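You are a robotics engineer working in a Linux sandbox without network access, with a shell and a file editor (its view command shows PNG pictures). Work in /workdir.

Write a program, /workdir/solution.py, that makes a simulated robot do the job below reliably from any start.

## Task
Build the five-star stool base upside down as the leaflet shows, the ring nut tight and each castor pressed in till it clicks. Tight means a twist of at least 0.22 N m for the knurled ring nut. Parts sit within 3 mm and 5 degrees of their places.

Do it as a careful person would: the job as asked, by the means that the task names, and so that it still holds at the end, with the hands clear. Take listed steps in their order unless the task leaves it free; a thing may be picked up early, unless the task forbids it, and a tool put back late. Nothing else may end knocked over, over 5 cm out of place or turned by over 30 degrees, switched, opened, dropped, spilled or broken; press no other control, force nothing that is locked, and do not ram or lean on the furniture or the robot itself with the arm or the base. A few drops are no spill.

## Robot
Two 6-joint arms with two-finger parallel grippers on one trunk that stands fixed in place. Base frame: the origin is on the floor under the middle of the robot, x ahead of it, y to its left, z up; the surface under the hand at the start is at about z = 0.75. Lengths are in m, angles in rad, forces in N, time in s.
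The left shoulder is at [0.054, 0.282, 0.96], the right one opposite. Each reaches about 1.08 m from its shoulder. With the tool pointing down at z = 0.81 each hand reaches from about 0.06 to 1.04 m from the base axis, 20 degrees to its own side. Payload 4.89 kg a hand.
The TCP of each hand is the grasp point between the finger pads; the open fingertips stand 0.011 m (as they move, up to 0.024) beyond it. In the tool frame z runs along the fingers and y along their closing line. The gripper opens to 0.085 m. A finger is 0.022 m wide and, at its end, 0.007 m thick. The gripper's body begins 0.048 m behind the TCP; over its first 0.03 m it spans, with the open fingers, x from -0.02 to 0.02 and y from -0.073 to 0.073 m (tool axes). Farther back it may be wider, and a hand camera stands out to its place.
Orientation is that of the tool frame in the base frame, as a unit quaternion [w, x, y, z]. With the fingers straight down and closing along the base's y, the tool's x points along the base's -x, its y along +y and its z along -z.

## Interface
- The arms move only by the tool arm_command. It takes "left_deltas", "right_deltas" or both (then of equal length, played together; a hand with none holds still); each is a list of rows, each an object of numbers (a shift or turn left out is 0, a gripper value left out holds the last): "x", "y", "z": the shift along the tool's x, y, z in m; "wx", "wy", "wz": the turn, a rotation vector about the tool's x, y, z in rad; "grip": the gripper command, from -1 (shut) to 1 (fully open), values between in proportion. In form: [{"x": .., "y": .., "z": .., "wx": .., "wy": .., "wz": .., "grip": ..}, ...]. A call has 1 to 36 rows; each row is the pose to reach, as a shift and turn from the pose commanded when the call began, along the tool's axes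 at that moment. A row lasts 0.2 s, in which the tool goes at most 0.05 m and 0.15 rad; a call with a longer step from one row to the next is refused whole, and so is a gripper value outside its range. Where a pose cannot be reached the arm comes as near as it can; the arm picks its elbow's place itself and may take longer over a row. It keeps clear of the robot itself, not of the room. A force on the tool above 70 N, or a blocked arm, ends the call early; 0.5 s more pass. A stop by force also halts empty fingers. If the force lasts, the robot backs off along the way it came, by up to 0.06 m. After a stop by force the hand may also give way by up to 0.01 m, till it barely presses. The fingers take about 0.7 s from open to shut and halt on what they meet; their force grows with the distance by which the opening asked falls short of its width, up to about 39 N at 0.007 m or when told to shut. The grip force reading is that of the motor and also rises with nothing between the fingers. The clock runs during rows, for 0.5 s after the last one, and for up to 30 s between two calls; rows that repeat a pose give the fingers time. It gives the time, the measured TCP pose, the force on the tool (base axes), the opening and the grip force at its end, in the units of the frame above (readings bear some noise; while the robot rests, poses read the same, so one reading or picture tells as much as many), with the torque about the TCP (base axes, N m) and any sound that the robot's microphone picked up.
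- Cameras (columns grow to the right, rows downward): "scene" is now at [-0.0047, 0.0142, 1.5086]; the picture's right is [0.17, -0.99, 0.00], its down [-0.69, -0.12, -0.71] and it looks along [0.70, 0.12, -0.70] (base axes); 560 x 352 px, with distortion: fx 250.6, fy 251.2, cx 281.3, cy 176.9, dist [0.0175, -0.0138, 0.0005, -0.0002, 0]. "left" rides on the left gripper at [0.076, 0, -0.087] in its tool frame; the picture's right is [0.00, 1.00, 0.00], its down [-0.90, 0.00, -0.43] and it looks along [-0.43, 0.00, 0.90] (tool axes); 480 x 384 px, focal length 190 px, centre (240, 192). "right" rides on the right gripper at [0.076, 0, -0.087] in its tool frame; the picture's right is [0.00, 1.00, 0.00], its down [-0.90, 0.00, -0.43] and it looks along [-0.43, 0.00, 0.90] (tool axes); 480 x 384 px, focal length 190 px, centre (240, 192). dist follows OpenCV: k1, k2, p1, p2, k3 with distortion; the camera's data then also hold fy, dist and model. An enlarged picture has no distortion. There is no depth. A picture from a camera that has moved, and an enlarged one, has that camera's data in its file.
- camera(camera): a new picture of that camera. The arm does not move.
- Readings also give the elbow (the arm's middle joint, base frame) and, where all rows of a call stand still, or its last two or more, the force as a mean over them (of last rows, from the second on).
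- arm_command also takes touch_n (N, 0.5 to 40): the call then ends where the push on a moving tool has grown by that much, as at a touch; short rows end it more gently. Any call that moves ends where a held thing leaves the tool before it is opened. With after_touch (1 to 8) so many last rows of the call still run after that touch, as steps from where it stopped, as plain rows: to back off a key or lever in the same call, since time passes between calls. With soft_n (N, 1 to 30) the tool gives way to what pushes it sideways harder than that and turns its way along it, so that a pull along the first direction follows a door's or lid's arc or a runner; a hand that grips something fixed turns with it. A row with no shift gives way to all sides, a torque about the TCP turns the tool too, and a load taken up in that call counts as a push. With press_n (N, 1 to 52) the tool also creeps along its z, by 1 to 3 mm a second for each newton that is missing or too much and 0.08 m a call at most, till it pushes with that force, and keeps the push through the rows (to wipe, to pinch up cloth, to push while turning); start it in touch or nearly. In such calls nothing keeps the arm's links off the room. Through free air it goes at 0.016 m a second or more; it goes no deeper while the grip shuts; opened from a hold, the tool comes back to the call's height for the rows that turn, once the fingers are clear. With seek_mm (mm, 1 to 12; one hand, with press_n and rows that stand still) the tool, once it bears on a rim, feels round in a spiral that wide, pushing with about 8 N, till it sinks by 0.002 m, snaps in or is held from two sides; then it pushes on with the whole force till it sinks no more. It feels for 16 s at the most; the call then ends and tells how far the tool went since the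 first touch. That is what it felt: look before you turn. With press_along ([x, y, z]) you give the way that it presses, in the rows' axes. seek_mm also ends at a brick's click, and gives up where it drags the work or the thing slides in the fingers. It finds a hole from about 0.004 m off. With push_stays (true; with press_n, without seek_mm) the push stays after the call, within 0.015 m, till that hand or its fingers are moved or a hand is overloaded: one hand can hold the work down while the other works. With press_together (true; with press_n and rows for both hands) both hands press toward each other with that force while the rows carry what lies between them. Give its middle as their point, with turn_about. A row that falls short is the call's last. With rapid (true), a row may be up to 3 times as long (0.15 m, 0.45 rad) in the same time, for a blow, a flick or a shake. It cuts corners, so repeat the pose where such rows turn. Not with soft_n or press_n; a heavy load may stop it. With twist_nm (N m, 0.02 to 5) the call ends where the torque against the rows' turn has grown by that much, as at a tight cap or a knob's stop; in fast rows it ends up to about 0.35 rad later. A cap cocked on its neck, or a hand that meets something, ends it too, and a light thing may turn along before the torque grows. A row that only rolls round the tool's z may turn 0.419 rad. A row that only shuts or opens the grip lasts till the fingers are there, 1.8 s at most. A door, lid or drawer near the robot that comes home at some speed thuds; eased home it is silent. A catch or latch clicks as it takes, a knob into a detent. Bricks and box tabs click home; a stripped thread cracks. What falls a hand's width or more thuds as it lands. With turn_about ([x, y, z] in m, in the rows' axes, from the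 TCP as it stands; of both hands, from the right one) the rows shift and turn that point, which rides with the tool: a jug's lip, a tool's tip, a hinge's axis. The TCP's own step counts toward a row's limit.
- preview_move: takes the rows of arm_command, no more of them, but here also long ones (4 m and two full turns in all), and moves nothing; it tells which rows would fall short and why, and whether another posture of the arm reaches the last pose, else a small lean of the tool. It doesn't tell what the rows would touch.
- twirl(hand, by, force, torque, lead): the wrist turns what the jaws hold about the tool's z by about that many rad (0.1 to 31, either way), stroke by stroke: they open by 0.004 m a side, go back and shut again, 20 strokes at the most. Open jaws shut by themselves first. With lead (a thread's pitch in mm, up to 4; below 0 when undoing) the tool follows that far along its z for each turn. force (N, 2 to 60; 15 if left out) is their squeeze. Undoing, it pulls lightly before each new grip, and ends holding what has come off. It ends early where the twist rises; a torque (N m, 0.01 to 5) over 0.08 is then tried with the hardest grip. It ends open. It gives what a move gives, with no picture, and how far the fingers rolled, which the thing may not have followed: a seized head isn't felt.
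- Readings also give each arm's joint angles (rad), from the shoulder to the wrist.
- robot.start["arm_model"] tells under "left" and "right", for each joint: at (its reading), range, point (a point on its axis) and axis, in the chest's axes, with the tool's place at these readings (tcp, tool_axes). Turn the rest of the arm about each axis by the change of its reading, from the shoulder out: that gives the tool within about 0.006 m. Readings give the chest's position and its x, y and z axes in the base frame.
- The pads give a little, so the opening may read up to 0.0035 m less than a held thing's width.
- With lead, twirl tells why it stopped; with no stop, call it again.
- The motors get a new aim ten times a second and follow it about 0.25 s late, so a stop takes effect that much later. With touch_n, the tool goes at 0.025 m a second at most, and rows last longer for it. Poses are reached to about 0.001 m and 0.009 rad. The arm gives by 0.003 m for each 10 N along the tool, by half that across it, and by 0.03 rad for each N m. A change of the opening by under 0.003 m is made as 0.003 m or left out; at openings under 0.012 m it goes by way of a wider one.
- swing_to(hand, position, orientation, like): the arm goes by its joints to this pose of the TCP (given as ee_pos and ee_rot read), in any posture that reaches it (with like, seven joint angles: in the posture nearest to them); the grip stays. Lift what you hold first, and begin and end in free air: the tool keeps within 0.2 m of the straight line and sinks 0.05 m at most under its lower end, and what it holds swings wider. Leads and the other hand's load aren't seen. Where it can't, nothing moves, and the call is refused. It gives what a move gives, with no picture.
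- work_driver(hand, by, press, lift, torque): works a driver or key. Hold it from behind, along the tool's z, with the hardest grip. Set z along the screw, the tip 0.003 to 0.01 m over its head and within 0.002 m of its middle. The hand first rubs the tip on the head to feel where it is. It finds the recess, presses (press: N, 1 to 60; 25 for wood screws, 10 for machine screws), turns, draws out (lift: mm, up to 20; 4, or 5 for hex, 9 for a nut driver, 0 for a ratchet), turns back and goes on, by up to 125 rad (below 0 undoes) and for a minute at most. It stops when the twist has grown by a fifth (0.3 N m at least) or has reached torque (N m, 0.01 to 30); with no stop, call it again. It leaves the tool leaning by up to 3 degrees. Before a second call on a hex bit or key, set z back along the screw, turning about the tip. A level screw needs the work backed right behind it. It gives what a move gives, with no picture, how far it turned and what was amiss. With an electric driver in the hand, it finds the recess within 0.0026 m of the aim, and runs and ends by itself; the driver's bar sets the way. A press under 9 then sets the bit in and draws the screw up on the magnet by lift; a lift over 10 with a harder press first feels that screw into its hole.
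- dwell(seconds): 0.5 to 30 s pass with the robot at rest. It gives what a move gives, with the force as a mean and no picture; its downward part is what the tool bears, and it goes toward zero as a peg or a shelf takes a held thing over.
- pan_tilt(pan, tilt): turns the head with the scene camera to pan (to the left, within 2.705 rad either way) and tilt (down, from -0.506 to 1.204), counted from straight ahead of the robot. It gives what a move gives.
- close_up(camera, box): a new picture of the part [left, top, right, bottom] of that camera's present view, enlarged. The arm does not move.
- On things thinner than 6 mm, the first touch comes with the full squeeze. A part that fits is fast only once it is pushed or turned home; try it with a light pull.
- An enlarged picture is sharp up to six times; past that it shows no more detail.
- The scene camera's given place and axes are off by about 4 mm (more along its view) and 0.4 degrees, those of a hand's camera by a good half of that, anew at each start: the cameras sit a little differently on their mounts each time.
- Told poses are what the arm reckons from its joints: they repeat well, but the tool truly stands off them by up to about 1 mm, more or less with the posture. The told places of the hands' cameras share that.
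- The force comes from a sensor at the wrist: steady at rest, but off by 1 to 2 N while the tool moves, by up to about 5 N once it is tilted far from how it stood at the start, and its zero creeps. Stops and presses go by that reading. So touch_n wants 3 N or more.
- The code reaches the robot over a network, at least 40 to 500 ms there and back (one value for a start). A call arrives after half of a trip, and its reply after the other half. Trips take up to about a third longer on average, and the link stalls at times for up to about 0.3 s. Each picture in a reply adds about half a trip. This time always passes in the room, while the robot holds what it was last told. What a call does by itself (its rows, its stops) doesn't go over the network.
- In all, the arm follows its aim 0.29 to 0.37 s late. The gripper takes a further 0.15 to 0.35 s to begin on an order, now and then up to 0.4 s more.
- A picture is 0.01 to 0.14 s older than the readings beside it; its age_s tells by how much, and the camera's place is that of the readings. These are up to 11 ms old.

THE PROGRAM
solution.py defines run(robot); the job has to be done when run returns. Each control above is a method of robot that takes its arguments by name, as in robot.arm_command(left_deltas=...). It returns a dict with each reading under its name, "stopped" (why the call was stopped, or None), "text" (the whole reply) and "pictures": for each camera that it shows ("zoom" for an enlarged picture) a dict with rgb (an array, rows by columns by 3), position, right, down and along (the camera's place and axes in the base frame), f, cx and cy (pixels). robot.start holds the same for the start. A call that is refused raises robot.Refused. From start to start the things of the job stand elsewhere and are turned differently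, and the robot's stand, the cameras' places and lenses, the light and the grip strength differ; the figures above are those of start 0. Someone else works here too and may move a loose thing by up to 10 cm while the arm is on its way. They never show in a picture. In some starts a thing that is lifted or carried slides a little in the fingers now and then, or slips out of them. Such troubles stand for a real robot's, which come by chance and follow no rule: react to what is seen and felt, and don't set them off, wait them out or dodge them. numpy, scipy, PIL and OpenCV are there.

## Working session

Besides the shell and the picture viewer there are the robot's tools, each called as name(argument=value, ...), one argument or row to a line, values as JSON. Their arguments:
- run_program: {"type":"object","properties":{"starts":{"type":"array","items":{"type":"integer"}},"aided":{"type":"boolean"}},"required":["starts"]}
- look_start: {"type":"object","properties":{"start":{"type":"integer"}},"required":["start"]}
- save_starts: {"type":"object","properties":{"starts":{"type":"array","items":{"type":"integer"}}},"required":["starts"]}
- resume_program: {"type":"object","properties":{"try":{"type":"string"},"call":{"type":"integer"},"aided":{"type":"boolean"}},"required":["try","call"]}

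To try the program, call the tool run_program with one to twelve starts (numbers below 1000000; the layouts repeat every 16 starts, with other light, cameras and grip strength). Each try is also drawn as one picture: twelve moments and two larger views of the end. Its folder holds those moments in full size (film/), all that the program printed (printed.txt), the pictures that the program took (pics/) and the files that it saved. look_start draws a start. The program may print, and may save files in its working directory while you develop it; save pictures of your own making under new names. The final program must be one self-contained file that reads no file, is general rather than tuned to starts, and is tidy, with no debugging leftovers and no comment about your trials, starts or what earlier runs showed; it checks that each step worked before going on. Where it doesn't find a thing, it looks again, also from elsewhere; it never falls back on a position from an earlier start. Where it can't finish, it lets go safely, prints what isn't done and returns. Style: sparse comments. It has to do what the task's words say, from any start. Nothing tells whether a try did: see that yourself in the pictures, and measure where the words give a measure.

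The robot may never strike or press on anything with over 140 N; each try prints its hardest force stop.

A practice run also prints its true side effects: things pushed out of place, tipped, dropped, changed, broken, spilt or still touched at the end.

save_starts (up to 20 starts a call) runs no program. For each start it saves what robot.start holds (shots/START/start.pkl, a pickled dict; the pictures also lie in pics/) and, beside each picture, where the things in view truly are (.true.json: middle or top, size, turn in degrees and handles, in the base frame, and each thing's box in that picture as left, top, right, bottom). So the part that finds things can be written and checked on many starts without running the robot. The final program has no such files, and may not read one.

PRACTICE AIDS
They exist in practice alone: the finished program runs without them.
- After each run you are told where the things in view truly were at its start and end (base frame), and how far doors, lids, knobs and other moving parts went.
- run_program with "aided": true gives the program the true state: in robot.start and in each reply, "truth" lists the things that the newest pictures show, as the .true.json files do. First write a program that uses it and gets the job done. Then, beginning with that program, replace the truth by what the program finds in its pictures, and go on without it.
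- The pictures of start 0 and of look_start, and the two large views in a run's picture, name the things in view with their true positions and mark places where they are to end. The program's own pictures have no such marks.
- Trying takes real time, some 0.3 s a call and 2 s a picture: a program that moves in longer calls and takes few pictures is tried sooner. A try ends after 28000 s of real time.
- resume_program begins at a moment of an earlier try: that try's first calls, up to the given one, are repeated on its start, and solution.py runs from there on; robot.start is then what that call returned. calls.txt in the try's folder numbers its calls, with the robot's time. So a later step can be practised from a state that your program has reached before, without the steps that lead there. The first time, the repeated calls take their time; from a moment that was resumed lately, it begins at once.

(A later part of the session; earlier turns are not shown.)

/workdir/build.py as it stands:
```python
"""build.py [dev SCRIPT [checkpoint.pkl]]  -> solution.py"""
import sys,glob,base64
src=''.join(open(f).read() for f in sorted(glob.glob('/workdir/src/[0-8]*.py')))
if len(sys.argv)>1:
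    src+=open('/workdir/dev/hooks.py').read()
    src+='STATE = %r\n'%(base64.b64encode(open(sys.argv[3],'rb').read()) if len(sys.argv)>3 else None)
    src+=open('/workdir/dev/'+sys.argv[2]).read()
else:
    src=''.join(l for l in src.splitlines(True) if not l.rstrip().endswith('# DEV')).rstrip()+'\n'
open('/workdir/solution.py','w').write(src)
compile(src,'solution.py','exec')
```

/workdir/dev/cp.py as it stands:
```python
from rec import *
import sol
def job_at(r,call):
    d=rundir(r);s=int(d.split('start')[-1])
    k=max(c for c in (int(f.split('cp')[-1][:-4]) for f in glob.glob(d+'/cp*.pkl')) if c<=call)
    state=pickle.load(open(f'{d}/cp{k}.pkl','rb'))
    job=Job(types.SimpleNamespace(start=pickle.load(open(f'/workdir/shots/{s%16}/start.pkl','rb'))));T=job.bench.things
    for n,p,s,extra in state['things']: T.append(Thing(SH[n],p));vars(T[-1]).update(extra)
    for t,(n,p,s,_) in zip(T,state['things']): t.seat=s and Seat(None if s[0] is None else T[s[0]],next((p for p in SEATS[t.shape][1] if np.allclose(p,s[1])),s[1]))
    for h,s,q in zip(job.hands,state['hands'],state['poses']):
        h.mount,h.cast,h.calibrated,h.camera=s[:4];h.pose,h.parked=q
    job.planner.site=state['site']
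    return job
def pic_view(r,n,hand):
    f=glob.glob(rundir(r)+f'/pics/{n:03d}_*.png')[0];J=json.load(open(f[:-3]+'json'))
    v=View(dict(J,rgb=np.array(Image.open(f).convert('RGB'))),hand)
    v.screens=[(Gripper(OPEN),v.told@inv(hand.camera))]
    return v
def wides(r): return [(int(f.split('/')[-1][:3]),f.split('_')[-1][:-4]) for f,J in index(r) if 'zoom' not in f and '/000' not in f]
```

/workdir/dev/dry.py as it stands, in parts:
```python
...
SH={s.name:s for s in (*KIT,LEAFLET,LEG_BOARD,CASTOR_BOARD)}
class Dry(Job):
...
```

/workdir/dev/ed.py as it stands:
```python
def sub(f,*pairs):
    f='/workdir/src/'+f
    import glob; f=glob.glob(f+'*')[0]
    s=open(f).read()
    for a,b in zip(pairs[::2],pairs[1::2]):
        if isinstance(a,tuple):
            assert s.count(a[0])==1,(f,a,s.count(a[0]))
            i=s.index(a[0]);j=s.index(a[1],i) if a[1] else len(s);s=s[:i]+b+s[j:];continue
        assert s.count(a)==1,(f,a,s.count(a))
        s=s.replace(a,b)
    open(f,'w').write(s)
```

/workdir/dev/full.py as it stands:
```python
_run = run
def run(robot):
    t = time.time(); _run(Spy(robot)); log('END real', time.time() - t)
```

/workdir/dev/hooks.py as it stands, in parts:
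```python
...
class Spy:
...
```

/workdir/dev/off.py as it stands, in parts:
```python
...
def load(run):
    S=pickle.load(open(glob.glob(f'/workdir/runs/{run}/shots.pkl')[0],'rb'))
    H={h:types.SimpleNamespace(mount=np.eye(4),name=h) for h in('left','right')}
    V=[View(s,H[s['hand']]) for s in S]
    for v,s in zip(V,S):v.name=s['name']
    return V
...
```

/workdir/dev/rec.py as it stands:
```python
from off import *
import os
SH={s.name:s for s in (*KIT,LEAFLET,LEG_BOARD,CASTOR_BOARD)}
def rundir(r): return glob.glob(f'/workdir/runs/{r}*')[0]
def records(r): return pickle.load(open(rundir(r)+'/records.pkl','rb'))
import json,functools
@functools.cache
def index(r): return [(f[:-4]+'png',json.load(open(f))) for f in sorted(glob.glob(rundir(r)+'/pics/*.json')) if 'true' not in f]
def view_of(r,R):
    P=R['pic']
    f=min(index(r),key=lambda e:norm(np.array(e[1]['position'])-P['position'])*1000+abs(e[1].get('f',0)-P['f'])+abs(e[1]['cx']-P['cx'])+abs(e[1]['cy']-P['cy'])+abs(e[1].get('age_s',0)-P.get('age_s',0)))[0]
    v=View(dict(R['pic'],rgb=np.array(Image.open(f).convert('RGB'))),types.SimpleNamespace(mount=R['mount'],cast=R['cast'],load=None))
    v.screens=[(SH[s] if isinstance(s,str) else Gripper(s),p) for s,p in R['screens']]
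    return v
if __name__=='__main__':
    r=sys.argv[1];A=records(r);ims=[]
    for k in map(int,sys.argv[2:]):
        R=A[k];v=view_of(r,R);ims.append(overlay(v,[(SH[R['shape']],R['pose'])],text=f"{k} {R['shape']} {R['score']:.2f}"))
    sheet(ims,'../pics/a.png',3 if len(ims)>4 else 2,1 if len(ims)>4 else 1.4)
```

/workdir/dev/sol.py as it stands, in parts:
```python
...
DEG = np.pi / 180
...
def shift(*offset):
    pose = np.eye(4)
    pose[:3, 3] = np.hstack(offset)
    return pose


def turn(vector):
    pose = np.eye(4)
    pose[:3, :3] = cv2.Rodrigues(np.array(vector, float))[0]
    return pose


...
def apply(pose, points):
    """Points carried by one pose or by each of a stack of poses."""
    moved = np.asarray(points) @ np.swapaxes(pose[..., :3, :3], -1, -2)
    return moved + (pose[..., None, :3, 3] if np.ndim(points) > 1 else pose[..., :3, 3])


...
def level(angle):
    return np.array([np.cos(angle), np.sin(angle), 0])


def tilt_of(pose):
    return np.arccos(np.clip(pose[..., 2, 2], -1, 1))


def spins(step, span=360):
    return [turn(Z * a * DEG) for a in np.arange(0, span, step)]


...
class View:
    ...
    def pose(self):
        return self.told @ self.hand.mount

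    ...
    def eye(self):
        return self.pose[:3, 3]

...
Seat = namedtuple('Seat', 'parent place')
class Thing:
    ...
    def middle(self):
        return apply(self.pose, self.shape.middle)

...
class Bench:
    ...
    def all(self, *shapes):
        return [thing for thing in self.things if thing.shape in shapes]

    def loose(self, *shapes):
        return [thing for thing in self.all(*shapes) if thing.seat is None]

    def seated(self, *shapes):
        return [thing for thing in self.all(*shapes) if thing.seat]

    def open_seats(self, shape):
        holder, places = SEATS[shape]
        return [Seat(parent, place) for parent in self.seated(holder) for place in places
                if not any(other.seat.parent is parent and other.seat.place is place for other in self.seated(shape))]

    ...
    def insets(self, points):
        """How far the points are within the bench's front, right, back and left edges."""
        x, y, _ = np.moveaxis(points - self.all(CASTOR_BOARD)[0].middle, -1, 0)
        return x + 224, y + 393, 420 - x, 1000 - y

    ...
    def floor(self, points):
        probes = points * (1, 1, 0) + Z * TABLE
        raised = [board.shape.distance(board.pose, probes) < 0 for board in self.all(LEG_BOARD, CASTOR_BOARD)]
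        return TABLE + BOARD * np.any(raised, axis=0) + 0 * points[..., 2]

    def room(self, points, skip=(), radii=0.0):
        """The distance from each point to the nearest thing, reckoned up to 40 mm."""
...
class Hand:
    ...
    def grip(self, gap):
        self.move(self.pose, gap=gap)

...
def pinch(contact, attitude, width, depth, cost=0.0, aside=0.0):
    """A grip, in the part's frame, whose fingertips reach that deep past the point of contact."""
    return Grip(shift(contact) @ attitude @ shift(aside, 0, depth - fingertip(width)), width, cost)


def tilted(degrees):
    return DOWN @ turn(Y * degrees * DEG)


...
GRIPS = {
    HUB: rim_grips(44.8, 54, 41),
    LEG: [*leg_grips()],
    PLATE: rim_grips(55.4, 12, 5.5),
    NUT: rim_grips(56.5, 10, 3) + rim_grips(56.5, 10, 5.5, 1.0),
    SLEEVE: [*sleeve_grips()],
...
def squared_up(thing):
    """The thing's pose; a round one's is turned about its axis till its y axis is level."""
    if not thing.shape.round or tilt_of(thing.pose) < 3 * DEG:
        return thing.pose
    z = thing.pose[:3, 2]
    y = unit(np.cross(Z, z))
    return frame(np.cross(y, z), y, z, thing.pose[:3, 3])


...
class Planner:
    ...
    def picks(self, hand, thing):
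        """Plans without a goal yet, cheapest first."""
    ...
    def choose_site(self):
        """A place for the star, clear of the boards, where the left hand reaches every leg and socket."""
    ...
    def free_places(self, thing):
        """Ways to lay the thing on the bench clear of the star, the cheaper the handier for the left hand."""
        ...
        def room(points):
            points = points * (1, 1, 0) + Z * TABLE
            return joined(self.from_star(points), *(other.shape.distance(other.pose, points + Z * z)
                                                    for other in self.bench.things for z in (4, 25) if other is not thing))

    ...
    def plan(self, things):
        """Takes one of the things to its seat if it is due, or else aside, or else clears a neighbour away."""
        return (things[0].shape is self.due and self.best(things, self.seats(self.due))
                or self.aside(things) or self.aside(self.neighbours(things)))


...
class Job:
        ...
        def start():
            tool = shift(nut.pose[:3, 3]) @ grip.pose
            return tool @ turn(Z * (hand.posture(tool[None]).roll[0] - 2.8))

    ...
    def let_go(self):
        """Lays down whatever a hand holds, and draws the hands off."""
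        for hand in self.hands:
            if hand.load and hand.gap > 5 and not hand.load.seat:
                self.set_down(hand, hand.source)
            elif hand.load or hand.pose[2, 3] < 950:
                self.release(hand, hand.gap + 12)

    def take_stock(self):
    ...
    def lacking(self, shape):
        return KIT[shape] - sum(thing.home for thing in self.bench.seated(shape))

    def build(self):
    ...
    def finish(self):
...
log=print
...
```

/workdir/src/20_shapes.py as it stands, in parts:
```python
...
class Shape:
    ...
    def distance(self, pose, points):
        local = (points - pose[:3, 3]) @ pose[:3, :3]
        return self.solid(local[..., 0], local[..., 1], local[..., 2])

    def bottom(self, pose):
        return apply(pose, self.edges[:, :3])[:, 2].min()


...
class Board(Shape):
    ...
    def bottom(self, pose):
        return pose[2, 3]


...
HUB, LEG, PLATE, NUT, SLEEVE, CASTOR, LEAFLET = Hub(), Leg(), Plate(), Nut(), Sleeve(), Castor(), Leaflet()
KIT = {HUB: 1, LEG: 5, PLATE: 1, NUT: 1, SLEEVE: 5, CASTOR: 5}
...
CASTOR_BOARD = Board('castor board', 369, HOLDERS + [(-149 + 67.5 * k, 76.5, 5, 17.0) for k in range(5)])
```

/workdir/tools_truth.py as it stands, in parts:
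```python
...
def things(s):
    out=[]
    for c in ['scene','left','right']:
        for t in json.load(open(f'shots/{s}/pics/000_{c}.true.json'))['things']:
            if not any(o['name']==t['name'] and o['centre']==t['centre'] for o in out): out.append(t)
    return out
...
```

```bash
cd /workdir; grep -h -A1 "carry leg" runs/031*/log.txt | grep grip | awk '{printf "%s ", $5}'; echo; cd dev; export OMP_NUM_THREADS=1 OPENBLAS_NUM_THREADS=1; cat > e1.py <<'EOF'
from ed import sub
sub('60','''    """Grips from above, and shallow ones from a flank or from beneath for a leg that has fallen over."""
''','''    """Grips from above, shallow ones for a leg that has fallen over, and lengthwise on the boss of a crowded one."""
    for tilt, yaw, flip in product((0, -15, 15), (0, -20, 20), spins(180)):
        yield pinch((193, 0, 30), turn(Z * yaw * DEG) @ tilted(tilt) @ flip, 30.5, 3.5 - abs(tilt) / 12, 5 + abs(tilt) / 10)
''',
"return eye[0] > grip.pose[0, 3]","return eye[0] > grip.pose[0, 3] or grip.pose[0, 3] > 150")
EOF
python3 e1.py; cat > boss.py <<'EOF'
class Exp(Job):
    done = 0
    def carry(self, things):
        n = len(self.bench.seated(LEG))
        if things[0].shape is LEG and n >= 2 * self.done:
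            self.done += 1
            keep = GRIPS[LEG]
            boss = [g for g in keep if g.width == 30.5]
            self.planner.picks = lambda hand, thing: [p for p in Planner.picks(self.planner, hand, thing) if p.grip.width == 30.5]
            try: return Job.carry(self, things)
            finally: del self.planner.picks
        Job.carry(self, things)
    def advance(self, shape):
        if shape is PLATE: raise KeyboardInterrupt
        Job.advance(self, shape)
def run(robot):
    try: Exp(Spy(robot)).build()
    except KeyboardInterrupt: log('END')
EOF
cd ..; grep -n "GRIPS\[LEG\]\[0\]" src/*.py
```

```text
28.4 28.4 28.4 28.4 28.4 28.4 28.4 28.4 28.4 28.4 28.4 28.4 28.4 28.4 28.4 28.4 28.4 28.4 26.9 28.3 28.3 28.3 28.3 28.3 28.3 28.3 28.3 28.3 28.5 28.5 28.5 28.5 28.5 28.3 28.3 28.3 28.3 28.3 
src/60_plan.py:204:            tools = np.vstack([legs @ GRIPS[LEG][0].pose, legs @ shift(193, 0, 20) @ PRESS_GRIP.pose])
src/60_plan.py:253:                        cost += self.strain(left, (upright @ GRIPS[LEG][0].pose)[None])[0]
```

```bash
cd /workdir/dev; export OMP_NUM_THREADS=1 OPENBLAS_NUM_THREADS=1; cat > e1.py <<'EOF'
from ed import sub
B='''    for tilt, yaw, flip in product((0, -15, 15), (0, -20, 20), spins(180)):
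        yield pinch((193, 0, 30), turn(Z * yaw * DEG) @ tilted(tilt) @ flip, 30.5, 3.5 - abs(tilt) / 12, 5 + abs(tilt) / 10)
'''
sub('60',B,'','''@ flip, width, 5.5, cost)
''','''@ flip, width, 5.5, cost)
    for tilt, yaw, flip in product((0, -15, 15), (0, -20, 20), spins(180)):
        attitude = turn(Z * yaw * DEG) @ turn(Z * np.pi / 2) @ tilted(tilt) @ flip
        yield pinch((193, 0, 30), attitude, 30.5, 3 - abs(tilt) / 7, 5 + (abs(tilt) + abs(yaw)) / 15)
'''.replace('(0, -20, 20)','(90, 70, 110)').replace(' @ turn(Z * np.pi / 2)','').replace('abs(yaw))','abs(yaw - 90))'))
EOF
python3 e1.py; cd ..;  python3 build.py dev boss.py; cd dev; cat > t12.py <<'EOF'
from cp import *
r='031_start67';job=job_at(r,300);b=job.bench;P=job.planner;P.due=LEG
legs=b.loose(LEG);print([l.middle.round() for l in legs])
def go():
  t=time.time();p=P.plan(legs);print(round(time.time()-t), p and (round(p.cost,1),p.hand.name,p.grip.width,p.thing.middle.round(),round(180-tilt_of(p.thing.pose@p.grip.pose)/DEG),apply(p.goal,LEG.middle).round(),round(tilt_of(p.goal)/DEG),round(180-tilt_of(p.goal@p.grip.pose)/DEG)))
go()
legs[1].pose=shift(31,0,0)@legs[0].pose;go()
legs[1].pose=shift(-31,-60,0)@legs[0].pose;go()
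EOF
python3 t12.py | sed 's/np.float64//'
```

```text
[array([774., 572., 790.]), array([816., 548., 789.])]
2 ((7.6), 'left', 30.5, array([774., 572., 790.]), 0, array([887., 347., 778.]), 0, 0)
2 ((7.7), 'left', 30.5, array([774., 572., 790.]), 0, array([887., 347., 778.]), 0, 0)
2 ((7.8), 'left', 30.5, array([774., 572., 790.]), 0, array([887., 347., 778.]), 0, 0)
```

run_program(
  starts=[67,62],
)

```text
start 67: the program ran to its end; ended at 424 s after 218 calls; force stops 0; side effects: none; picture: runs/032_start67/film.png
truly, at the start (base frame, m): slotted hub middle [0.78, 0.237, 0.783], turned -13.0 degrees; aluminium leg middle [0.607, 0.575, 0.777], turned -90.0 degrees; nylon sleeve middle [0.683, -0.082, 0.772], turned 76.0 degrees; aluminium leg middle [0.663, 0.575, 0.777], turned -90.0 degrees; nylon sleeve middle [0.755, -0.104, 0.771], turned 113.0 degrees; aluminium leg middle [0.719, 0.575, 0.777], turned -90.0 degrees; nylon sleeve middle [0.683, -0.128, 0.771], turned -125.0 degrees; aluminium leg middle [0.775, 0.575, 0.777], turned -90.0 degrees; nylon sleeve middle [0.797, -0.049, 0.771], turned -13.0 degrees; aluminium leg middle [0.831, 0.575, 0.777], turned -90.0 degrees; nylon sleeve middle [0.918, -0.069, 0.771], turned 61.0 degrees; retaining plate middle [0.922, 0.62, 0.767], turned -90.0 degrees; push-in castor middle [0.599, -0.201, 0.783], turned 0.0 degrees; push-in castor middle [0.618, -0.111, 0.783], turned 12.0 degrees; push-in castor middle [0.702, -0.188, 0.783], turned 85.0 degrees; push-in castor middle [0.847, -0.107, 0.783], turned 69.0 degrees
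truly, at the end (base frame, m): slotted hub middle [0.725, 0.232, 0.783], turned 18.0 degrees; aluminium leg middle [0.846, 0.227, 0.768], turned 0.0 degrees; nylon sleeve middle [0.683, -0.082, 0.772], turned 76.0 degrees; aluminium leg middle [0.763, 0.114, 0.768], turned -72.0 degrees; nylon sleeve middle [0.755, -0.104, 0.771], turned 113.0 degrees; aluminium leg middle [0.763, 0.341, 0.768], turned 72.0 degrees; nylon sleeve middle [0.683, -0.128, 0.771], turned -125.0 degrees; aluminium leg middle [0.631, 0.298, 0.768], turned 143.0 degrees; nylon sleeve middle [0.797, -0.049, 0.771], turned -13.0 degrees; aluminium leg middle [0.629, 0.158, 0.768], turned -144.0 degrees; nylon sleeve middle [0.918, -0.069, 0.771], turned 61.0 degrees; retaining plate middle [0.922, 0.62, 0.767], turned -90.0 degrees; push-in castor middle [0.599, -0.201, 0.783], turned 0.0 degrees; push-in castor middle [0.618, -0.111, 0.783], turned 12.0 degrees; push-in castor middle [0.702, -0.188, 0.783], turned 85.0 degrees; push-in castor middle [0.847, -0.107, 0.783], turned 69.0 degrees

start 62: the program ran to its end; ended at 519 s after 273 calls; force stops 0; side effects: none; picture: runs/032_start62/film.png
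truly, at the start (base frame, m): slotted hub middle [0.835, 0.383, 0.783], turned 99.0 degrees; aluminium leg middle [0.611, 0.681, 0.777], turned -91.0 degrees; nylon sleeve middle [0.777, 0.021, 0.771], turned 62.0 degrees; aluminium leg middle [0.667, 0.68, 0.777], turned -91.0 degrees; nylon sleeve middle [0.705, 0.035, 0.771], turned 23.0 degrees; aluminium leg middle [0.723, 0.679, 0.777], turned -91.0 degrees; nylon sleeve middle [0.763, 0.082, 0.771], turned 11.0 degrees; aluminium leg middle [0.779, 0.678, 0.777], turned -91.0 degrees; nylon sleeve middle [0.865, 0.192, 0.762], turned -33.0 degrees; aluminium leg middle [0.835, 0.677, 0.777], turned -91.0 degrees; nylon sleeve middle [0.821, 0.123, 0.762], turned 151.0 degrees; retaining plate middle [0.927, 0.721, 0.767], turned -91.0 degrees; push-in castor middle [0.613, -0.108, 0.783], turned 27.0 degrees; push-in castor middle [0.615, -0.017, 0.783], turned 30.0 degrees; push-in castor middle [0.75, -0.085, 0.803], turned -90.0 degrees; push-in castor middle [0.852, -0.025, 0.783], turned -81.0 degrees
truly, at the end (base frame, m): slotted hub middle [0.724, 0.33, 0.783], turned 90.0 degrees; aluminium leg middle [0.847, 0.329, 0.768], turned 0.0 degrees; nylon sleeve middle [0.777, 0.021, 0.771], turned 62.0 degrees; aluminium leg middle [0.632, 0.401, 0.768], turned 144.0 degrees; nylon sleeve middle [0.705, 0.035, 0.771], turned 23.0 degrees; aluminium leg middle [0.766, 0.443, 0.768], turned 72.0 degrees; nylon sleeve middle [0.763, 0.082, 0.771], turned 11.0 degrees; aluminium leg middle [0.631, 0.26, 0.768], turned -144.0 degrees; nylon sleeve middle [0.865, 0.192, 0.762], turned -33.0 degrees; aluminium leg middle [0.765, 0.216, 0.768], turned -72.0 degrees; nylon sleeve middle [0.668, 0.491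, 0.762], turned -178.0 degrees; retaining plate middle [0.927, 0.721, 0.767], turned -91.0 degrees; push-in castor middle [0.613, -0.108, 0.783], turned 27.0 degrees; push-in castor middle [0.615, -0.017, 0.783], turned 30.0 degrees; push-in castor middle [0.75, -0.085, 0.803], turned -90.0 degrees; push-in castor middle [0.852, -0.025, 0.783], turned -81.0 degrees
Trying again: a castor is not where it was.
Trying again: a hub slipped out of the fingers.
```

```bash
cd /workdir; for d in runs/032*; do echo $d; grep -A7 "carry leg.*spot" $d/log.txt | grep -v cand| cut -c1-150; done; python3 build.py dev full.py
```

```text
runs/032_start62
[147 t277 c89] carry leg left cost 7.32 [610.63 680.07 786.06] to spot [946.55 552.47 750.  ] tilts 0.0 0.0
[150 t286 c89]   grip 30.8 30.5 [0.3 0.  1.1]
[153 t290 c90]   see#42 leg 0.88 moved [-0.3   0.42 -5.5 ] [-2.11  0.84  0.22] at [945.7  553.3  760.65] tilt 1.79
[153 t290 c90]   lay 0 [-1.72  0.5   0.32]
[160 t299 c92]   see#43 leg 0.86 moved [ 0.03 -0.05  0.1 ] [0.24 0.01 0.04] at [946.97 552.12 750.99] tilt 0.0
[162 t306 c93]   see#44 leg 0.88 moved [ 1.42  3.29 -2.81] [ 0.   -0.   -0.05] at [836.73 795.41 757.89] tilt 0.0
[162 t306 c93] carry leg left cost 0.69 [834.94 677.43 785.89] to seat [727.55 330.27 750.  ] tilts 0.0 0.0
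--
[194 t364 c101] carry leg left cost 9.38 [666.86 679.45 785.99] to spot [1021.53  219.73  750.  ] tilts 0.0 0.0
[197 t371 c101]   grip 30.8 30.5 [-1.   0.5  1. ]
[200 t378 c102]   see#59 leg 0.79 moved [ 0.25  0.58 -0.88] [-0.21  0.77 -0.04] at [1022.41  221.49  768.44] tilt 0.52
[200 t378 c102]   lay 0 [-0.25  0.45  0.26]
[207 t389 c104]   see#60 leg 0.88 moved [-0.05  0.05  0.  ] [0.2  0.04 0.04] at [1021.5   220.22  750.59] tilt 2.21
[209 t397 c105]   see#61 leg 0.91 moved [ 0.57  3.14 -2.62] [-0.    0.   -0.01] at [725.07 797.02 757.97] tilt 0.0
[209 t397 c105] carry leg left cost 0.93 [723.33 679.03 785.97] to seat [727.07 329.69 748.88] tilts 0.0 0.0
--
[242 t460 c113] carry leg left cost 7.63 [907.16 249.8  776.89] to spot [946.55 552.47 750.  ] tilts 0.0 0.0
[245 t468 c113]   grip 30.8 30.5 [-0.6  0.3  1.1]
[248 t472 c114]   see#76 leg 0.89 moved [0.1  0.32 0.73] [-0.21  0.26 -0.57] at [949.39 551.32 770.43] tilt 0.21
[248 t472 c114]   lay 0 [-0.19 -0.1  -0.84]
[250 t476 c114]    STOP arm_command stopped in row 1 (left hand): TOUCH
[255 t482 c116]   see#77 leg 0.85 moved [ 2.83 -1.98  0.87] [0.34 1.54 2.86] at [950.19 551.3  751.  ] tilt 0.0
[257 t490 c117]   see#78 leg 0.91 moved [ 0.34 -0.05 -2.12] [-0.   -0.    0.01] at [950.5  551.27 748.88] tilt 0.0
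runs/032_start67
[84 t181 c72] carry leg left cost 7.33 [606.88 573.37 786.49] to spot [945.35 449.58 750.  ] tilts 0.0 0.0
[87 t189 c72]   grip 31.0 30.5 [ 0.1 -0.4  0. ]
[90 t193 c73]   see#33 leg 0.91 moved [-0.33  0.26 -1.27] [-0.55 -0.24 -0.02] at [945.11 448.77 769.74] tilt 0.61
[90 t193 c73]   lay 0 [-0.47 -0.38 -0.15]
[97 t202 c74]   see#34 leg 0.86 moved [ 0.12 -0.1  -0.14] [0.48 0.42 0.04] at [944.84 450.29 751.71] tilt 0.0
[99 t210 c75]   see#35 leg 0.85 moved [ 1.83  1.82 -3.69] [-0.    0.   -0.13] at [831.42 692.29 758.94] tilt 0.0
[99 t210 c75] carry leg left cost 0.58 [831.43 574.29 786.94] to seat [726.35 227.39 750.  ] tilts 0.0 0.0
--
[134 t266 c84] carry leg left cost 8.2 [774.82 573.43 786.61] to spot [945.35   5.19 750.  ] tilts 0.0 0.0
[137 t274 c84]   grip 31.0 30.5 [-0.9 -0.1  0.7]
[140 t283 c85]   see#50 leg 0.83 moved [-0.51 -0.13 -0.68] [ 0.44  0.18 -0.26] at [945.74   5.36 765.42] tilt 0.96
[140 t283 c85]   lay 0 [ 0.92 -0.29  0.01]
[142 t287 c85]    STOP arm_command stopped in row 1 (left hand): TOUCH
[147 t296 c87]   see#51 leg 0.82 moved [0.1  0.09 0.06] [-0.08 -0.09  0.03] at [944.85   4.1  751.93] tilt 0.0
[149 t304 c87]   see#52 leg 0.87 moved [ 0.58  2.19 -3.59] [-0.   0.  -0.1] at [719.35 692.67 759.07] tilt 0.0
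--
[186 t370 c97] carry leg left cost 7.71 [885.52 107.37 778.08] to spot [827.35 245.19 750.  ] tilts 0.0 0.0
[189 t379 c97]   grip 31.0 30.5 [-1.   0.2 -0.4]
[192 t384 c98]   see#67 leg 0.85 moved [-0.62  0.43 -1.58] [-0.24  0.13 -0.15] at [828.79 244.05 769.19] tilt 0.63
[192 t384 c98]   lay 0 [-0.58 -0.26  0.19]
[199 t393 c99]   see#68 leg 0.89 moved [-0.08  0.1   0.6 ] [-0.37  0.22 -0.07] at [826.41 244.61 751.94] tilt 0.0
[201 t399 c100]   see#69 leg 0.83 moved [-0.06 -0.27 -2.23] [-0.   -0.    0.01] at [826.36 244.33 749.71] tilt 0.0
[201 t399 c100] carry leg left cost 0.94 [885.74 346.3  777.71] to seat [727.02 226.99 749.29] tilts 0.0 0.0
```

```bash
cd /workdir/dev; export OMP_NUM_THREADS=1 OPENBLAS_NUM_THREADS=1; nproc; cat > dry3.py <<'EOF'
from dry import *
class Mover(Dry):
    def carry(self,things):
        p=self.planner.plan(things)
        b=self.bench
        if p and id(p.thing) not in self.moved and self.rng.random()<0.8:
            t=p.thing;self.moved.add(id(t));old=t.pose
            for _ in range(30):
                step=level(self.rng.uniform(0,7))*self.rng.uniform(20,100)
                pose=shift(step)@old
                if t.shape in (CASTOR,SLEEVE) and self.rng.random()<0.5 or t.shape is CASTOR and tilt_of(old)<0.3:
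                    pose=turn(Z*self.rng.uniform(0,7))@t.shape.rests[self.rng.choice([0,1,2,-1])]@shift(-t.shape.middle)
                    m=t.middle+step;pose=shift(m[0],m[1],b.floor(m)-t.shape.bottom(pose))@pose
                H=apply(pose,t.shape.edges[:,:3])
                pose=shift(Z*-(H[:,2]-b.floor(H)).min())@pose;H=apply(pose,t.shape.edges[:,:3])
                if np.ptp(b.floor(H))==0 and b.room(H+Z*2,[t]).min()>0.5 and min(map(np.min,b.insets(H)))>5 and all(t.shape.distance(pose,o.hull).min()>0 for o in b.all(*KIT) if o is not t):
                    t.pose=pose;break
        Dry.carry(self,things)
def one(a):
    s,seed=a
    job=Mover(types.SimpleNamespace(start=pickle.load(open(f'/workdir/shots/{s%16}/start.pkl','rb')),Refused=KeyError));job.out=[]
    job.rng=np.random.default_rng(seed*100+s);job.moved=set()
    sol.log=lambda *a:job.out.append('!!'+str(a[1])) if a[0]=='SETBACK' else None
    sol.print=lambda *a:None
    job.bench.things=[Thing(SH[n],p) for n,p in pickle.load(open(f'found/{s}_0.pkl','rb'))]
    job.left.calibrated=True
    job.build()
    L=[job.lacking(k) for k in KIT]
    if any(L): pickle.dump(([(t.shape.name,t.pose,bool(t.seat)) for t in job.bench.things],job.planner.site),open(f'/tmp/stuck_{s}_{seed}.pkl','wb'))
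    return f'{a} {L} '+(job.out[-1] if any(L) else '')
if __name__=='__main__':
    for o in mp.Pool(2).imap(one,[(s,seed) for seed in map(int,sys.argv[1:]) for s in range(16,32) if s not in (28,31)]): print(o,flush=True)
EOF
timeout 570 python3 dry3.py 1 2 3 4 > /tmp/dry3.txt 2>&1; wc -l /tmp/dry3.txt; grep -v "0, 0, 0, 0, 0, 0" /tmp/dry3.txt
```

```text
1
38 /tmp/dry3.txt
(16, 1) [0, 0, 0, 0, 1, 5] !!no way sleeve [ 633. -214.  768.]/180
(17, 1) [0, 0, 0, 0, 1, 5] !!no way sleeve [974. -60. 758.]/180
(21, 1) [0, 0, 0, 0, 1, 5] !!no way sleeve [743. -86. 758.]/180
(25, 1) [0, 0, 0, 0, 2, 5] !!no way sleeve [ 556. -263.  760.]/80 [784. -58. 768.]/180
(26, 1) [0, 0, 0, 0, 0, 1] !!no way castor [1090.  -49.  775.]/90
(27, 1) [0, 0, 0, 0, 1, 5] !!no way sleeve [775. -62. 768.]/180
(30, 1) [0, 3, 1, 1, 5, 5] !!no way leg [742. 666. 787.]/0 [824. 693. 787.]/0 [780. 677. 791.]/12
(18, 2) [0, 0, 0, 0, 2, 5] !!no way sleeve [734. 298. 758.]/180 [ 775. -197.  768.]/180
(20, 2) [0, 0, 0, 0, 2, 5] !!no way sleeve [898.   8. 758.]/180 [728.  13. 760.]/81
(22, 2) [0, 0, 0, 0, 1, 5] !!no way sleeve [1053.   -7.  765.]/0
(23, 2) [0, 0, 0, 0, 3, 5] !!no way sleeve [ 652. -101.  769.]/80 [ 871. -103.  768.]/180 [549. -94. 761.]/79
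(24, 2) [0, 0, 1, 1, 5, 5] !!no way retaining plate [1097.  686.  767.]/8
(25, 2) [0, 0, 0, 0, 0, 1] !!no way castor [1075.  -68.  774.]/90
(27, 2) [0, 0, 0, 0, 2, 5] !!no way sleeve [ 654. -113.  769.]/80 [658.  30. 758.]/180
(16, 3) [0, 0, 0, 0, 2, 5] !!no way sleeve [ 632. -223.  768.]/180 [ 957. -144.  758.]/180
(17, 3) [0, 0, 0, 0, 1, 5] !!no way sleeve [1056.   -6.  760.]/80
(22, 3) [0, 0, 0, 0, 1, 5] !!no way sleeve [718. 311. 760.]/80
(23, 3) [0, 0, 0, 0, 3, 5] !!no way sleeve [ 690. -116.  769.]/80 [870. -25. 758.]/180 [549. -94. 761.]/79
```

```bash
cd /workdir/dev; export OMP_NUM_THREADS=1 OPENBLAS_NUM_THREADS=1; cat > t13.py <<'EOF'
from dry import *
def load(s,seed):
    job=Dry(types.SimpleNamespace(start=pickle.load(open(f'/workdir/shots/{s%16}/start.pkl','rb')),Refused=KeyError));job.out=[]
    T,site=pickle.load(open(f'/tmp/stuck_{s}_{seed}.pkl','rb'));b=job.bench
    b.things=[Thing(SH[n],p) for n,p,_ in T];job.planner.site=site
    for sh in KIT:
        for t,(n,p,seated) in zip(b.things,T):
            if seated and t.shape is sh:
                t.home=True;t.seat=Seat(None,p) if sh is HUB else min(b.open_seats(sh),key=lambda s:norm((s.parent.pose@s.place@np.r_[sh.middle,1])[:3]-t.middle))
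    job.planner.due=next(k for k in KIT if job.lacking(k))
    return job
if __name__=='__main__':
  for f in sorted(glob.glob('/tmp/stuck_*')):
    s,seed=map(int,f[:-4].split('_')[1:]);job=load(s,seed);P=job.planner;b=job.bench
    for t in b.loose(P.due):
        near=sorted((round(o.shape.distance(o.pose,t.hull+Z*3).min(),1),o.shape.name) for o in b.things if o is not t)[:2]
        print(s,seed,t.shape.name,t.middle.round(),round(tilt_of(t.pose)/DEG),[len(P.picks(h,t)) for h in job.hands],len(list(P.free_places(t))),bool(P.plan([t])),[(float(a),n) for a,n in near],apply(inv(b.all(CASTOR_BOARD)[0].pose),t.middle).round())
EOF
python3 t13.py
```

```text
16 1 sleeve [ 633. -214.  768.] 180 [207, 205] 912 False [(2.9, 'castor board'), (27.8, 'castor')] [-113.  -54.   17.]
16 3 sleeve [ 632. -223.  768.] 180 [203, 203] 0 False [(2.9, 'castor board'), (5.7, 'sleeve')] [-114.  -63.   17.]
16 3 sleeve [ 957. -144.  758.] 180 [0, 0] 0 False [(5.7, 'sleeve'), (16.1, 'castor')] [209.  22.   8.]
17 1 sleeve [974. -60. 758.] 180 [0, 0] 1008 False [(29.9, 'castor board'), (66.6, 'castor')] [214.  55.   8.]
17 3 sleeve [1056.   -6.  760.] 80 [0, 0] 1008 False [(76.6, 'leaflet'), (101.5, 'castor board')] [297. 110.  10.]
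18 2 sleeve [734. 298. 758.] 180 [205, 0] 0 False [(5.6, 'sleeve'), (24.1, 'leg')] [-27. 513.   8.]
18 2 sleeve [ 775. -197.  768.] 180 [0, 110] 0 False [(3.0, 'castor board'), (5.6, 'sleeve')] [15. 18. 17.]
20 2 sleeve [898.   8. 758.] 180 [0, 0] 1008 False [(16.6, 'castor board'), (86.1, 'castor')] [152. 124.   8.]
20 2 sleeve [728.  13. 760.] 81 [45, 45] 0 False [(5.7, 'sleeve'), (13.2, 'castor board')] [-18. 136.  10.]
21 1 sleeve [743. -86. 758.] 180 [181, 176] 1008 False [(19.3, 'leg'), (22.4, 'castor board')] [-16. 130.   8.]
22 2 sleeve [1053.   -7.  765.] 0 [0, 0] 864 False [(7.6, 'leaflet'), (112.4, 'castor board')] [308.  89.  15.]
22 3 sleeve [718. 311. 760.] 80 [0, 0] 960 False [(6.5, 'leg'), (22.6, 'hub')] [ -2. 431.  10.]
23 2 sleeve [ 652. -101.  769.] 80 [54, 54] 0 False [(3.0, 'castor board'), (5.7, 'sleeve')] [-108.   65.   19.]
23 2 sleeve [ 871. -103.  768.] 180 [0, 198] 960 False [(3.0, 'castor board'), (98.1, 'castor')] [111.  62.  17.]
23 2 sleeve [549. -94. 761.] 79 [60, 60] 0 False [(5.7, 'sleeve'), (10.2, 'castor board')] [-210.   72.   11.]
23 3 sleeve [ 690. -116.  769.] 80 [0, 0] 0 False [(3.0, 'castor board'), (5.7, 'sleeve')] [-70.  50.  19.]
23 3 sleeve [870. -25. 758.] 180 [0, 198] 912 False [(32.8, 'castor board'), (68.4, 'leg')] [111. 140.   8.]
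23 3 sleeve [549. -94. 761.] 79 [58, 58] 0 False [(5.7, 'sleeve'), (10.2, 'castor board')] [-210.   72.   11.]
24 2 retaining plate [1097.  686.  767.] 8 [0, 0] 120 False [(48.6, 'leg board'), (133.4, 'ring nut')] [337. 751.  17.]
25 1 sleeve [ 556. -263.  760.] 80 [46, 55] 0 False [(5.7, 'sleeve'), (23.7, 'castor board')] [-204. -147.   10.]
25 1 sleeve [784. -58. 768.] 180 [205, 198] 720 False [(3.0, 'castor board'), (35.6, 'castor')] [23. 57. 18.]
25 2 castor [1075.  -68.  774.] 90 [0, 0] 959 False [(12.3, 'leaflet'), (104.8, 'castor board')] [315.  46.  25.]
26 1 castor [1090.  -49.  775.] 90 [0, 0] 725 False [(5.5, 'leaflet'), (84.9, 'castor board')] [330.  66.  25.]
27 1 sleeve [775. -62. 768.] 180 [176, 181] 960 False [(3.0, 'castor board'), (32.4, 'castor')] [16. 53. 18.]
27 2 sleeve [ 654. -113.  769.] 80 [0, 0] 0 False [(3.0, 'castor board'), (5.1, 'castor')] [-106.    2.   19.]
27 2 sleeve [658.  30. 758.] 180 [198, 198] 960 False [(37.7, 'castor board'), (104.4, 'leg')] [-102.  145.    9.]
30 1 leg [742. 666. 787.] 0 [15, 0] 0 False [(3.0, 'leg board'), (5.6, 'sleeve')] [-20. 681.  37.]
30 1 leg [824. 693. 787.] 0 [15, 0] 0 False [(3.0, 'leg board'), (5.6, 'sleeve')] [ 62. 709.  37.]
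30 1 leg [780. 677. 791.] 12 [15, 0] 0 False [(4.1, 'leg board'), (5.6, 'sleeve')] [ 18. 692.  40.]
```

```bash
cd /workdir/dev; export OMP_NUM_THREADS=1 OPENBLAS_NUM_THREADS=1; cat > e1.py <<'EOF'
from ed import sub
sub('60','''    if not thing.shape.round or tilt_of(thing.pose) < 3 * DEG:
        return thing.pose
    z = thing.pose[:3, 2]
''','''    z = thing.pose[:3, 2]
    if not thing.shape.round or norm(z[:2]) < 0.05:
        return thing.pose
''')
EOF
python3 e1.py; cd ..; python3 build.py dev full.py; cd dev; rm /tmp/stuck_*; timeout 560 python3 dry3.py 1 2 > /tmp/dry3.txt 2>&1; wc -l /tmp/dry3.txt; grep -v "0, 0, 0, 0, 0, 0" /tmp/dry3.txt
```

```text
28 /tmp/dry3.txt
(16, 1) [0, 0, 0, 0, 1, 5] !!no way sleeve [ 633. -214.  768.]/180
(17, 1) [0, 0, 0, 0, 1, 5] !!no way sleeve [974. -60. 758.]/180
(21, 1) [0, 0, 0, 0, 1, 5] !!no way sleeve [743. -86. 758.]/180
(25, 1) [0, 0, 0, 0, 1, 5] !!no way sleeve [784. -58. 768.]/180
(26, 1) [0, 0, 0, 0, 0, 1] !!no way castor [1090.  -49.  775.]/90
(27, 1) [0, 0, 0, 0, 1, 5] !!no way sleeve [775. -62. 768.]/180
(30, 1) [0, 0, 0, 0, 1, 5] !!no way sleeve [859. 146. 758.]/180
(18, 2) [0, 0, 0, 0, 2, 5] !!no way sleeve [734. 298. 758.]/180 [ 775. -197.  768.]/180
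(20, 2) [0, 0, 0, 0, 1, 5] !!no way sleeve [898.   8. 758.]/180
(22, 2) [0, 0, 0, 0, 1, 5] !!no way sleeve [1053.   -7.  765.]/0
(23, 2) [0, 0, 0, 0, 1, 5] !!no way sleeve [ 871. -103.  768.]/180
(24, 2) [0, 0, 1, 1, 5, 5] !!no way retaining plate [1097.  686.  767.]/8
(25, 2) [0, 0, 0, 0, 0, 1] !!no way castor [1075.  -68.  774.]/90
(27, 2) [0, 0, 0, 0, 1, 5] !!no way sleeve [658.  30. 758.]/180
```

```bash
cd /workdir/dev; export OMP_NUM_THREADS=1 OPENBLAS_NUM_THREADS=1; python3 t13.py; cat ../src/10_geom.py
```

```text
16 1 sleeve [ 633. -214.  768.] 180 [94, 131] 816 False [(2.9, 'castor board'), (88.7, 'castor')] [-113.  -54.   17.]
17 1 sleeve [974. -60. 758.] 180 [9, 25] 912 False [(18.9, 'castor board'), (121.9, 'castor')] [214.  55.   8.]
18 2 sleeve [734. 298. 758.] 180 [45, 10] 912 False [(12.6, 'leg'), (24.5, 'sleeve')] [-27. 513.   8.]
18 2 sleeve [ 775. -197.  768.] 180 [59, 178] 912 False [(3.0, 'castor board'), (43.3, 'castor')] [15. 18. 17.]
20 2 sleeve [898.   8. 758.] 180 [39, 20] 1008 False [(5.4, 'castor board'), (74.6, 'castor')] [152. 124.   8.]
21 1 sleeve [743. -86. 758.] 180 [51, 43] 1008 False [(8.2, 'leg'), (11.4, 'castor board')] [-16. 130.   8.]
22 2 sleeve [1053.   -7.  765.] 0 [0, 0] 864 False [(7.6, 'leaflet'), (112.4, 'castor board')] [308.  89.  15.]
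23 2 sleeve [ 871. -103.  768.] 180 [23, 94] 960 False [(2.3, 'castor board'), (87.2, 'castor')] [111.  62.  17.]
24 2 retaining plate [1097.  686.  767.] 8 [0, 0] 120 False [(48.6, 'leg board'), (133.4, 'ring nut')] [337. 751.  17.]
25 1 sleeve [784. -58. 768.] 180 [141, 167] 720 False [(3.0, 'castor board'), (48.2, 'castor')] [23. 57. 18.]
25 2 castor [1075.  -68.  774.] 90 [0, 0] 959 False [(12.3, 'leaflet'), (104.8, 'castor board')] [315.  46.  25.]
26 1 castor [1090.  -49.  775.] 90 [0, 0] 725 False [(5.5, 'leaflet'), (84.9, 'castor board')] [330.  66.  25.]
27 1 sleeve [775. -62. 768.] 180 [121, 159] 960 False [(3.0, 'castor board'), (57.4, 'castor')] [16. 53. 18.]
27 2 sleeve [658.  30. 758.] 180 [195, 187] 816 False [(26.5, 'castor board'), (93.0, 'leg')] [-102.  145.    9.]
30 1 sleeve [859. 146. 758.] 180 [157, 28] 1008 False [(42.9, 'castor board'), (46.0, 'leg')] [ 99. 162.   8.]
"""Builds the five-star stool base: hub, legs, plate, ring nut, sleeves, castors.

Parts are found and measured by fitting edge models to the hand cameras' pictures.
Lengths are in mm, angles in rad, and poses are 4 x 4 matrices in the base frame.
"""
from collections import namedtuple
from functools import cached_property, reduce
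from itertools import cycle, product

import cv2
import numpy as np
from numpy.linalg import inv, norm
from scipy.spatial.distance import cdist
from scipy.spatial.transform import Rotation

X, Y, Z = np.eye(3)
DEG = np.pi / 180
TABLE = 750.0
BOARD = 9.0


# ---------------------------------------------------------------- geometry

def shift(*offset):
    pose = np.eye(4)
    pose[:3, 3] = np.hstack(offset)
    return pose


def turn(vector):
    pose = np.eye(4)
    pose[:3, :3] = cv2.Rodrigues(np.array(vector, float))[0]
    return pose


def frame(x, y, z, origin):
    pose = np.eye(4)
    pose[:3] = np.column_stack([x, y, z, origin])
    return pose


def apply(pose, points):
    """Points carried by one pose or by each of a stack of poses."""
    moved = np.asarray(points) @ np.swapaxes(pose[..., :3, :3], -1, -2)
    return moved + (pose[..., None, :3, 3] if np.ndim(points) > 1 else pose[..., :3, 3])


def about(point, vector):
    return shift(point) @ turn(vector) @ shift(-np.asarray(point))


def rotvec(pose):
    return Rotation.from_matrix(pose[:3, :3]).as_rotvec()


def unit(v):
    return v / (norm(v, axis=-1, keepdims=True) + 1e-12)


def bend(a, b):
    """The shortest turn from one direction to another."""
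    return unit(np.cross(a, b)) * np.arccos(np.clip(a @ b, -1, 1))


def attitude_of(pose):
    return shift(-pose[:3, 3]) @ pose


def level(angle):
    return np.array([np.cos(angle), np.sin(angle), 0])


def tilt_of(pose):
    return np.arccos(np.clip(pose[..., 2, 2], -1, 1))


def spins(step, span=360):
    return [turn(Z * a * DEG) for a in np.arange(0, span, step)]


def leans(*angles):
    return [np.eye(4)] + [turn(level(a * DEG) * b * DEG) for b in angles for a in range(0, 360, 45)]


def around(point, radius):
    return point + radius * unit(np.array(list(product((-1.0, 0, 1), repeat=3))))


def disc(radius, step):
    side = np.arange(-(radius // step), radius // step + 1) * step
    x, y = np.meshgrid(side, side)
    return np.dstack([x, y, 0.0 * x])[np.hypot(x, y) <= radius]
```

```bash
cd /workdir/dev; export OMP_NUM_THREADS=1 OPENBLAS_NUM_THREADS=1; cat > e1.py <<'EOF'
from ed import sub
sub('20','landings = [*zip(rests, (0, 5))]','landings = [*zip(rests, (0, 5)), (turn(Y * 108 * DEG), 12)]',
'grain, stroke, proud = 2.0, 20.0, 10.5','grain, stroke, proud, ups = 2.0, 20.0, 10.5, (Z, -Z)')
EOF
python3 e1.py; cat > flip.py <<'EOF'
def run(robot):
    job = Job(Spy(robot))
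    job.take_stock()
    job.planner.choose_site()
    keep = SLEEVE.landings
    for s in job.bench.loose(SLEEVE):
        if tilt_of(s.pose) > 1:
            try:
                SLEEVE.landings = [(turn(Y * 175 * DEG), 0), (turn(Y * 155 * DEG), 3)]
                job.carry([s])
            except Setback as t:
                log('SETBACK', t); job.let_go()
    SLEEVE.landings = keep
    log('FLIPPED')
    for s in job.bench.loose(SLEEVE): job.bench.things.remove(s)
    job.take_stock()
    for _ in range(6):
        S = [s for s in job.bench.loose(SLEEVE) if tilt_of(s.pose) > 1]
        try:
            if S: job.carry(S)
        except Setback as t:
            log('SETBACK', t); job.take_stock()
    job.finish()
EOF
cd ..; python3 build.py dev flip.py; cd dev; python3 t13.py | cut -c1-70
```

```text
16 1 sleeve [ 633. -214.  768.] 180 [94, 131] 1224 True [(2.9, 'castor
17 1 sleeve [974. -60. 758.] 180 [9, 25] 1368 True [(18.9, 'castor boa
18 2 sleeve [734. 298. 758.] 180 [45, 10] 1368 False [(12.6, 'leg'), (
18 2 sleeve [ 775. -197.  768.] 180 [59, 178] 1368 True [(3.0, 'castor
20 2 sleeve [898.   8. 758.] 180 [39, 20] 1512 False [(5.4, 'castor bo
21 1 sleeve [743. -86. 758.] 180 [51, 43] 1512 False [(8.2, 'leg'), (1
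22 2 sleeve [1053.   -7.  765.] 0 [0, 0] 1296 False [(7.6, 'leaflet'),
23 2 sleeve [ 871. -103.  768.] 180 [23, 94] 1440 False [(2.3, 'castor
24 2 retaining plate [1097.  686.  767.] 8 [0, 0] 120 False [(48.6, 'l
25 1 sleeve [784. -58. 768.] 180 [141, 167] 1080 True [(3.0, 'castor b
25 2 castor [1075.  -68.  774.] 90 [0, 0] 959 False [(12.3, 'leaflet')
26 1 castor [1090.  -49.  775.] 90 [0, 0] 725 False [(5.5, 'leaflet'),
27 1 sleeve [775. -62. 768.] 180 [121, 159] 1440 True [(3.0, 'castor b
27 2 sleeve [658.  30. 758.] 180 [195, 187] 1224 True [(26.5, 'castor 
30 1 sleeve [859. 146. 758.] 180 [157, 28] 1512 False [(42.9, 'castor 
```

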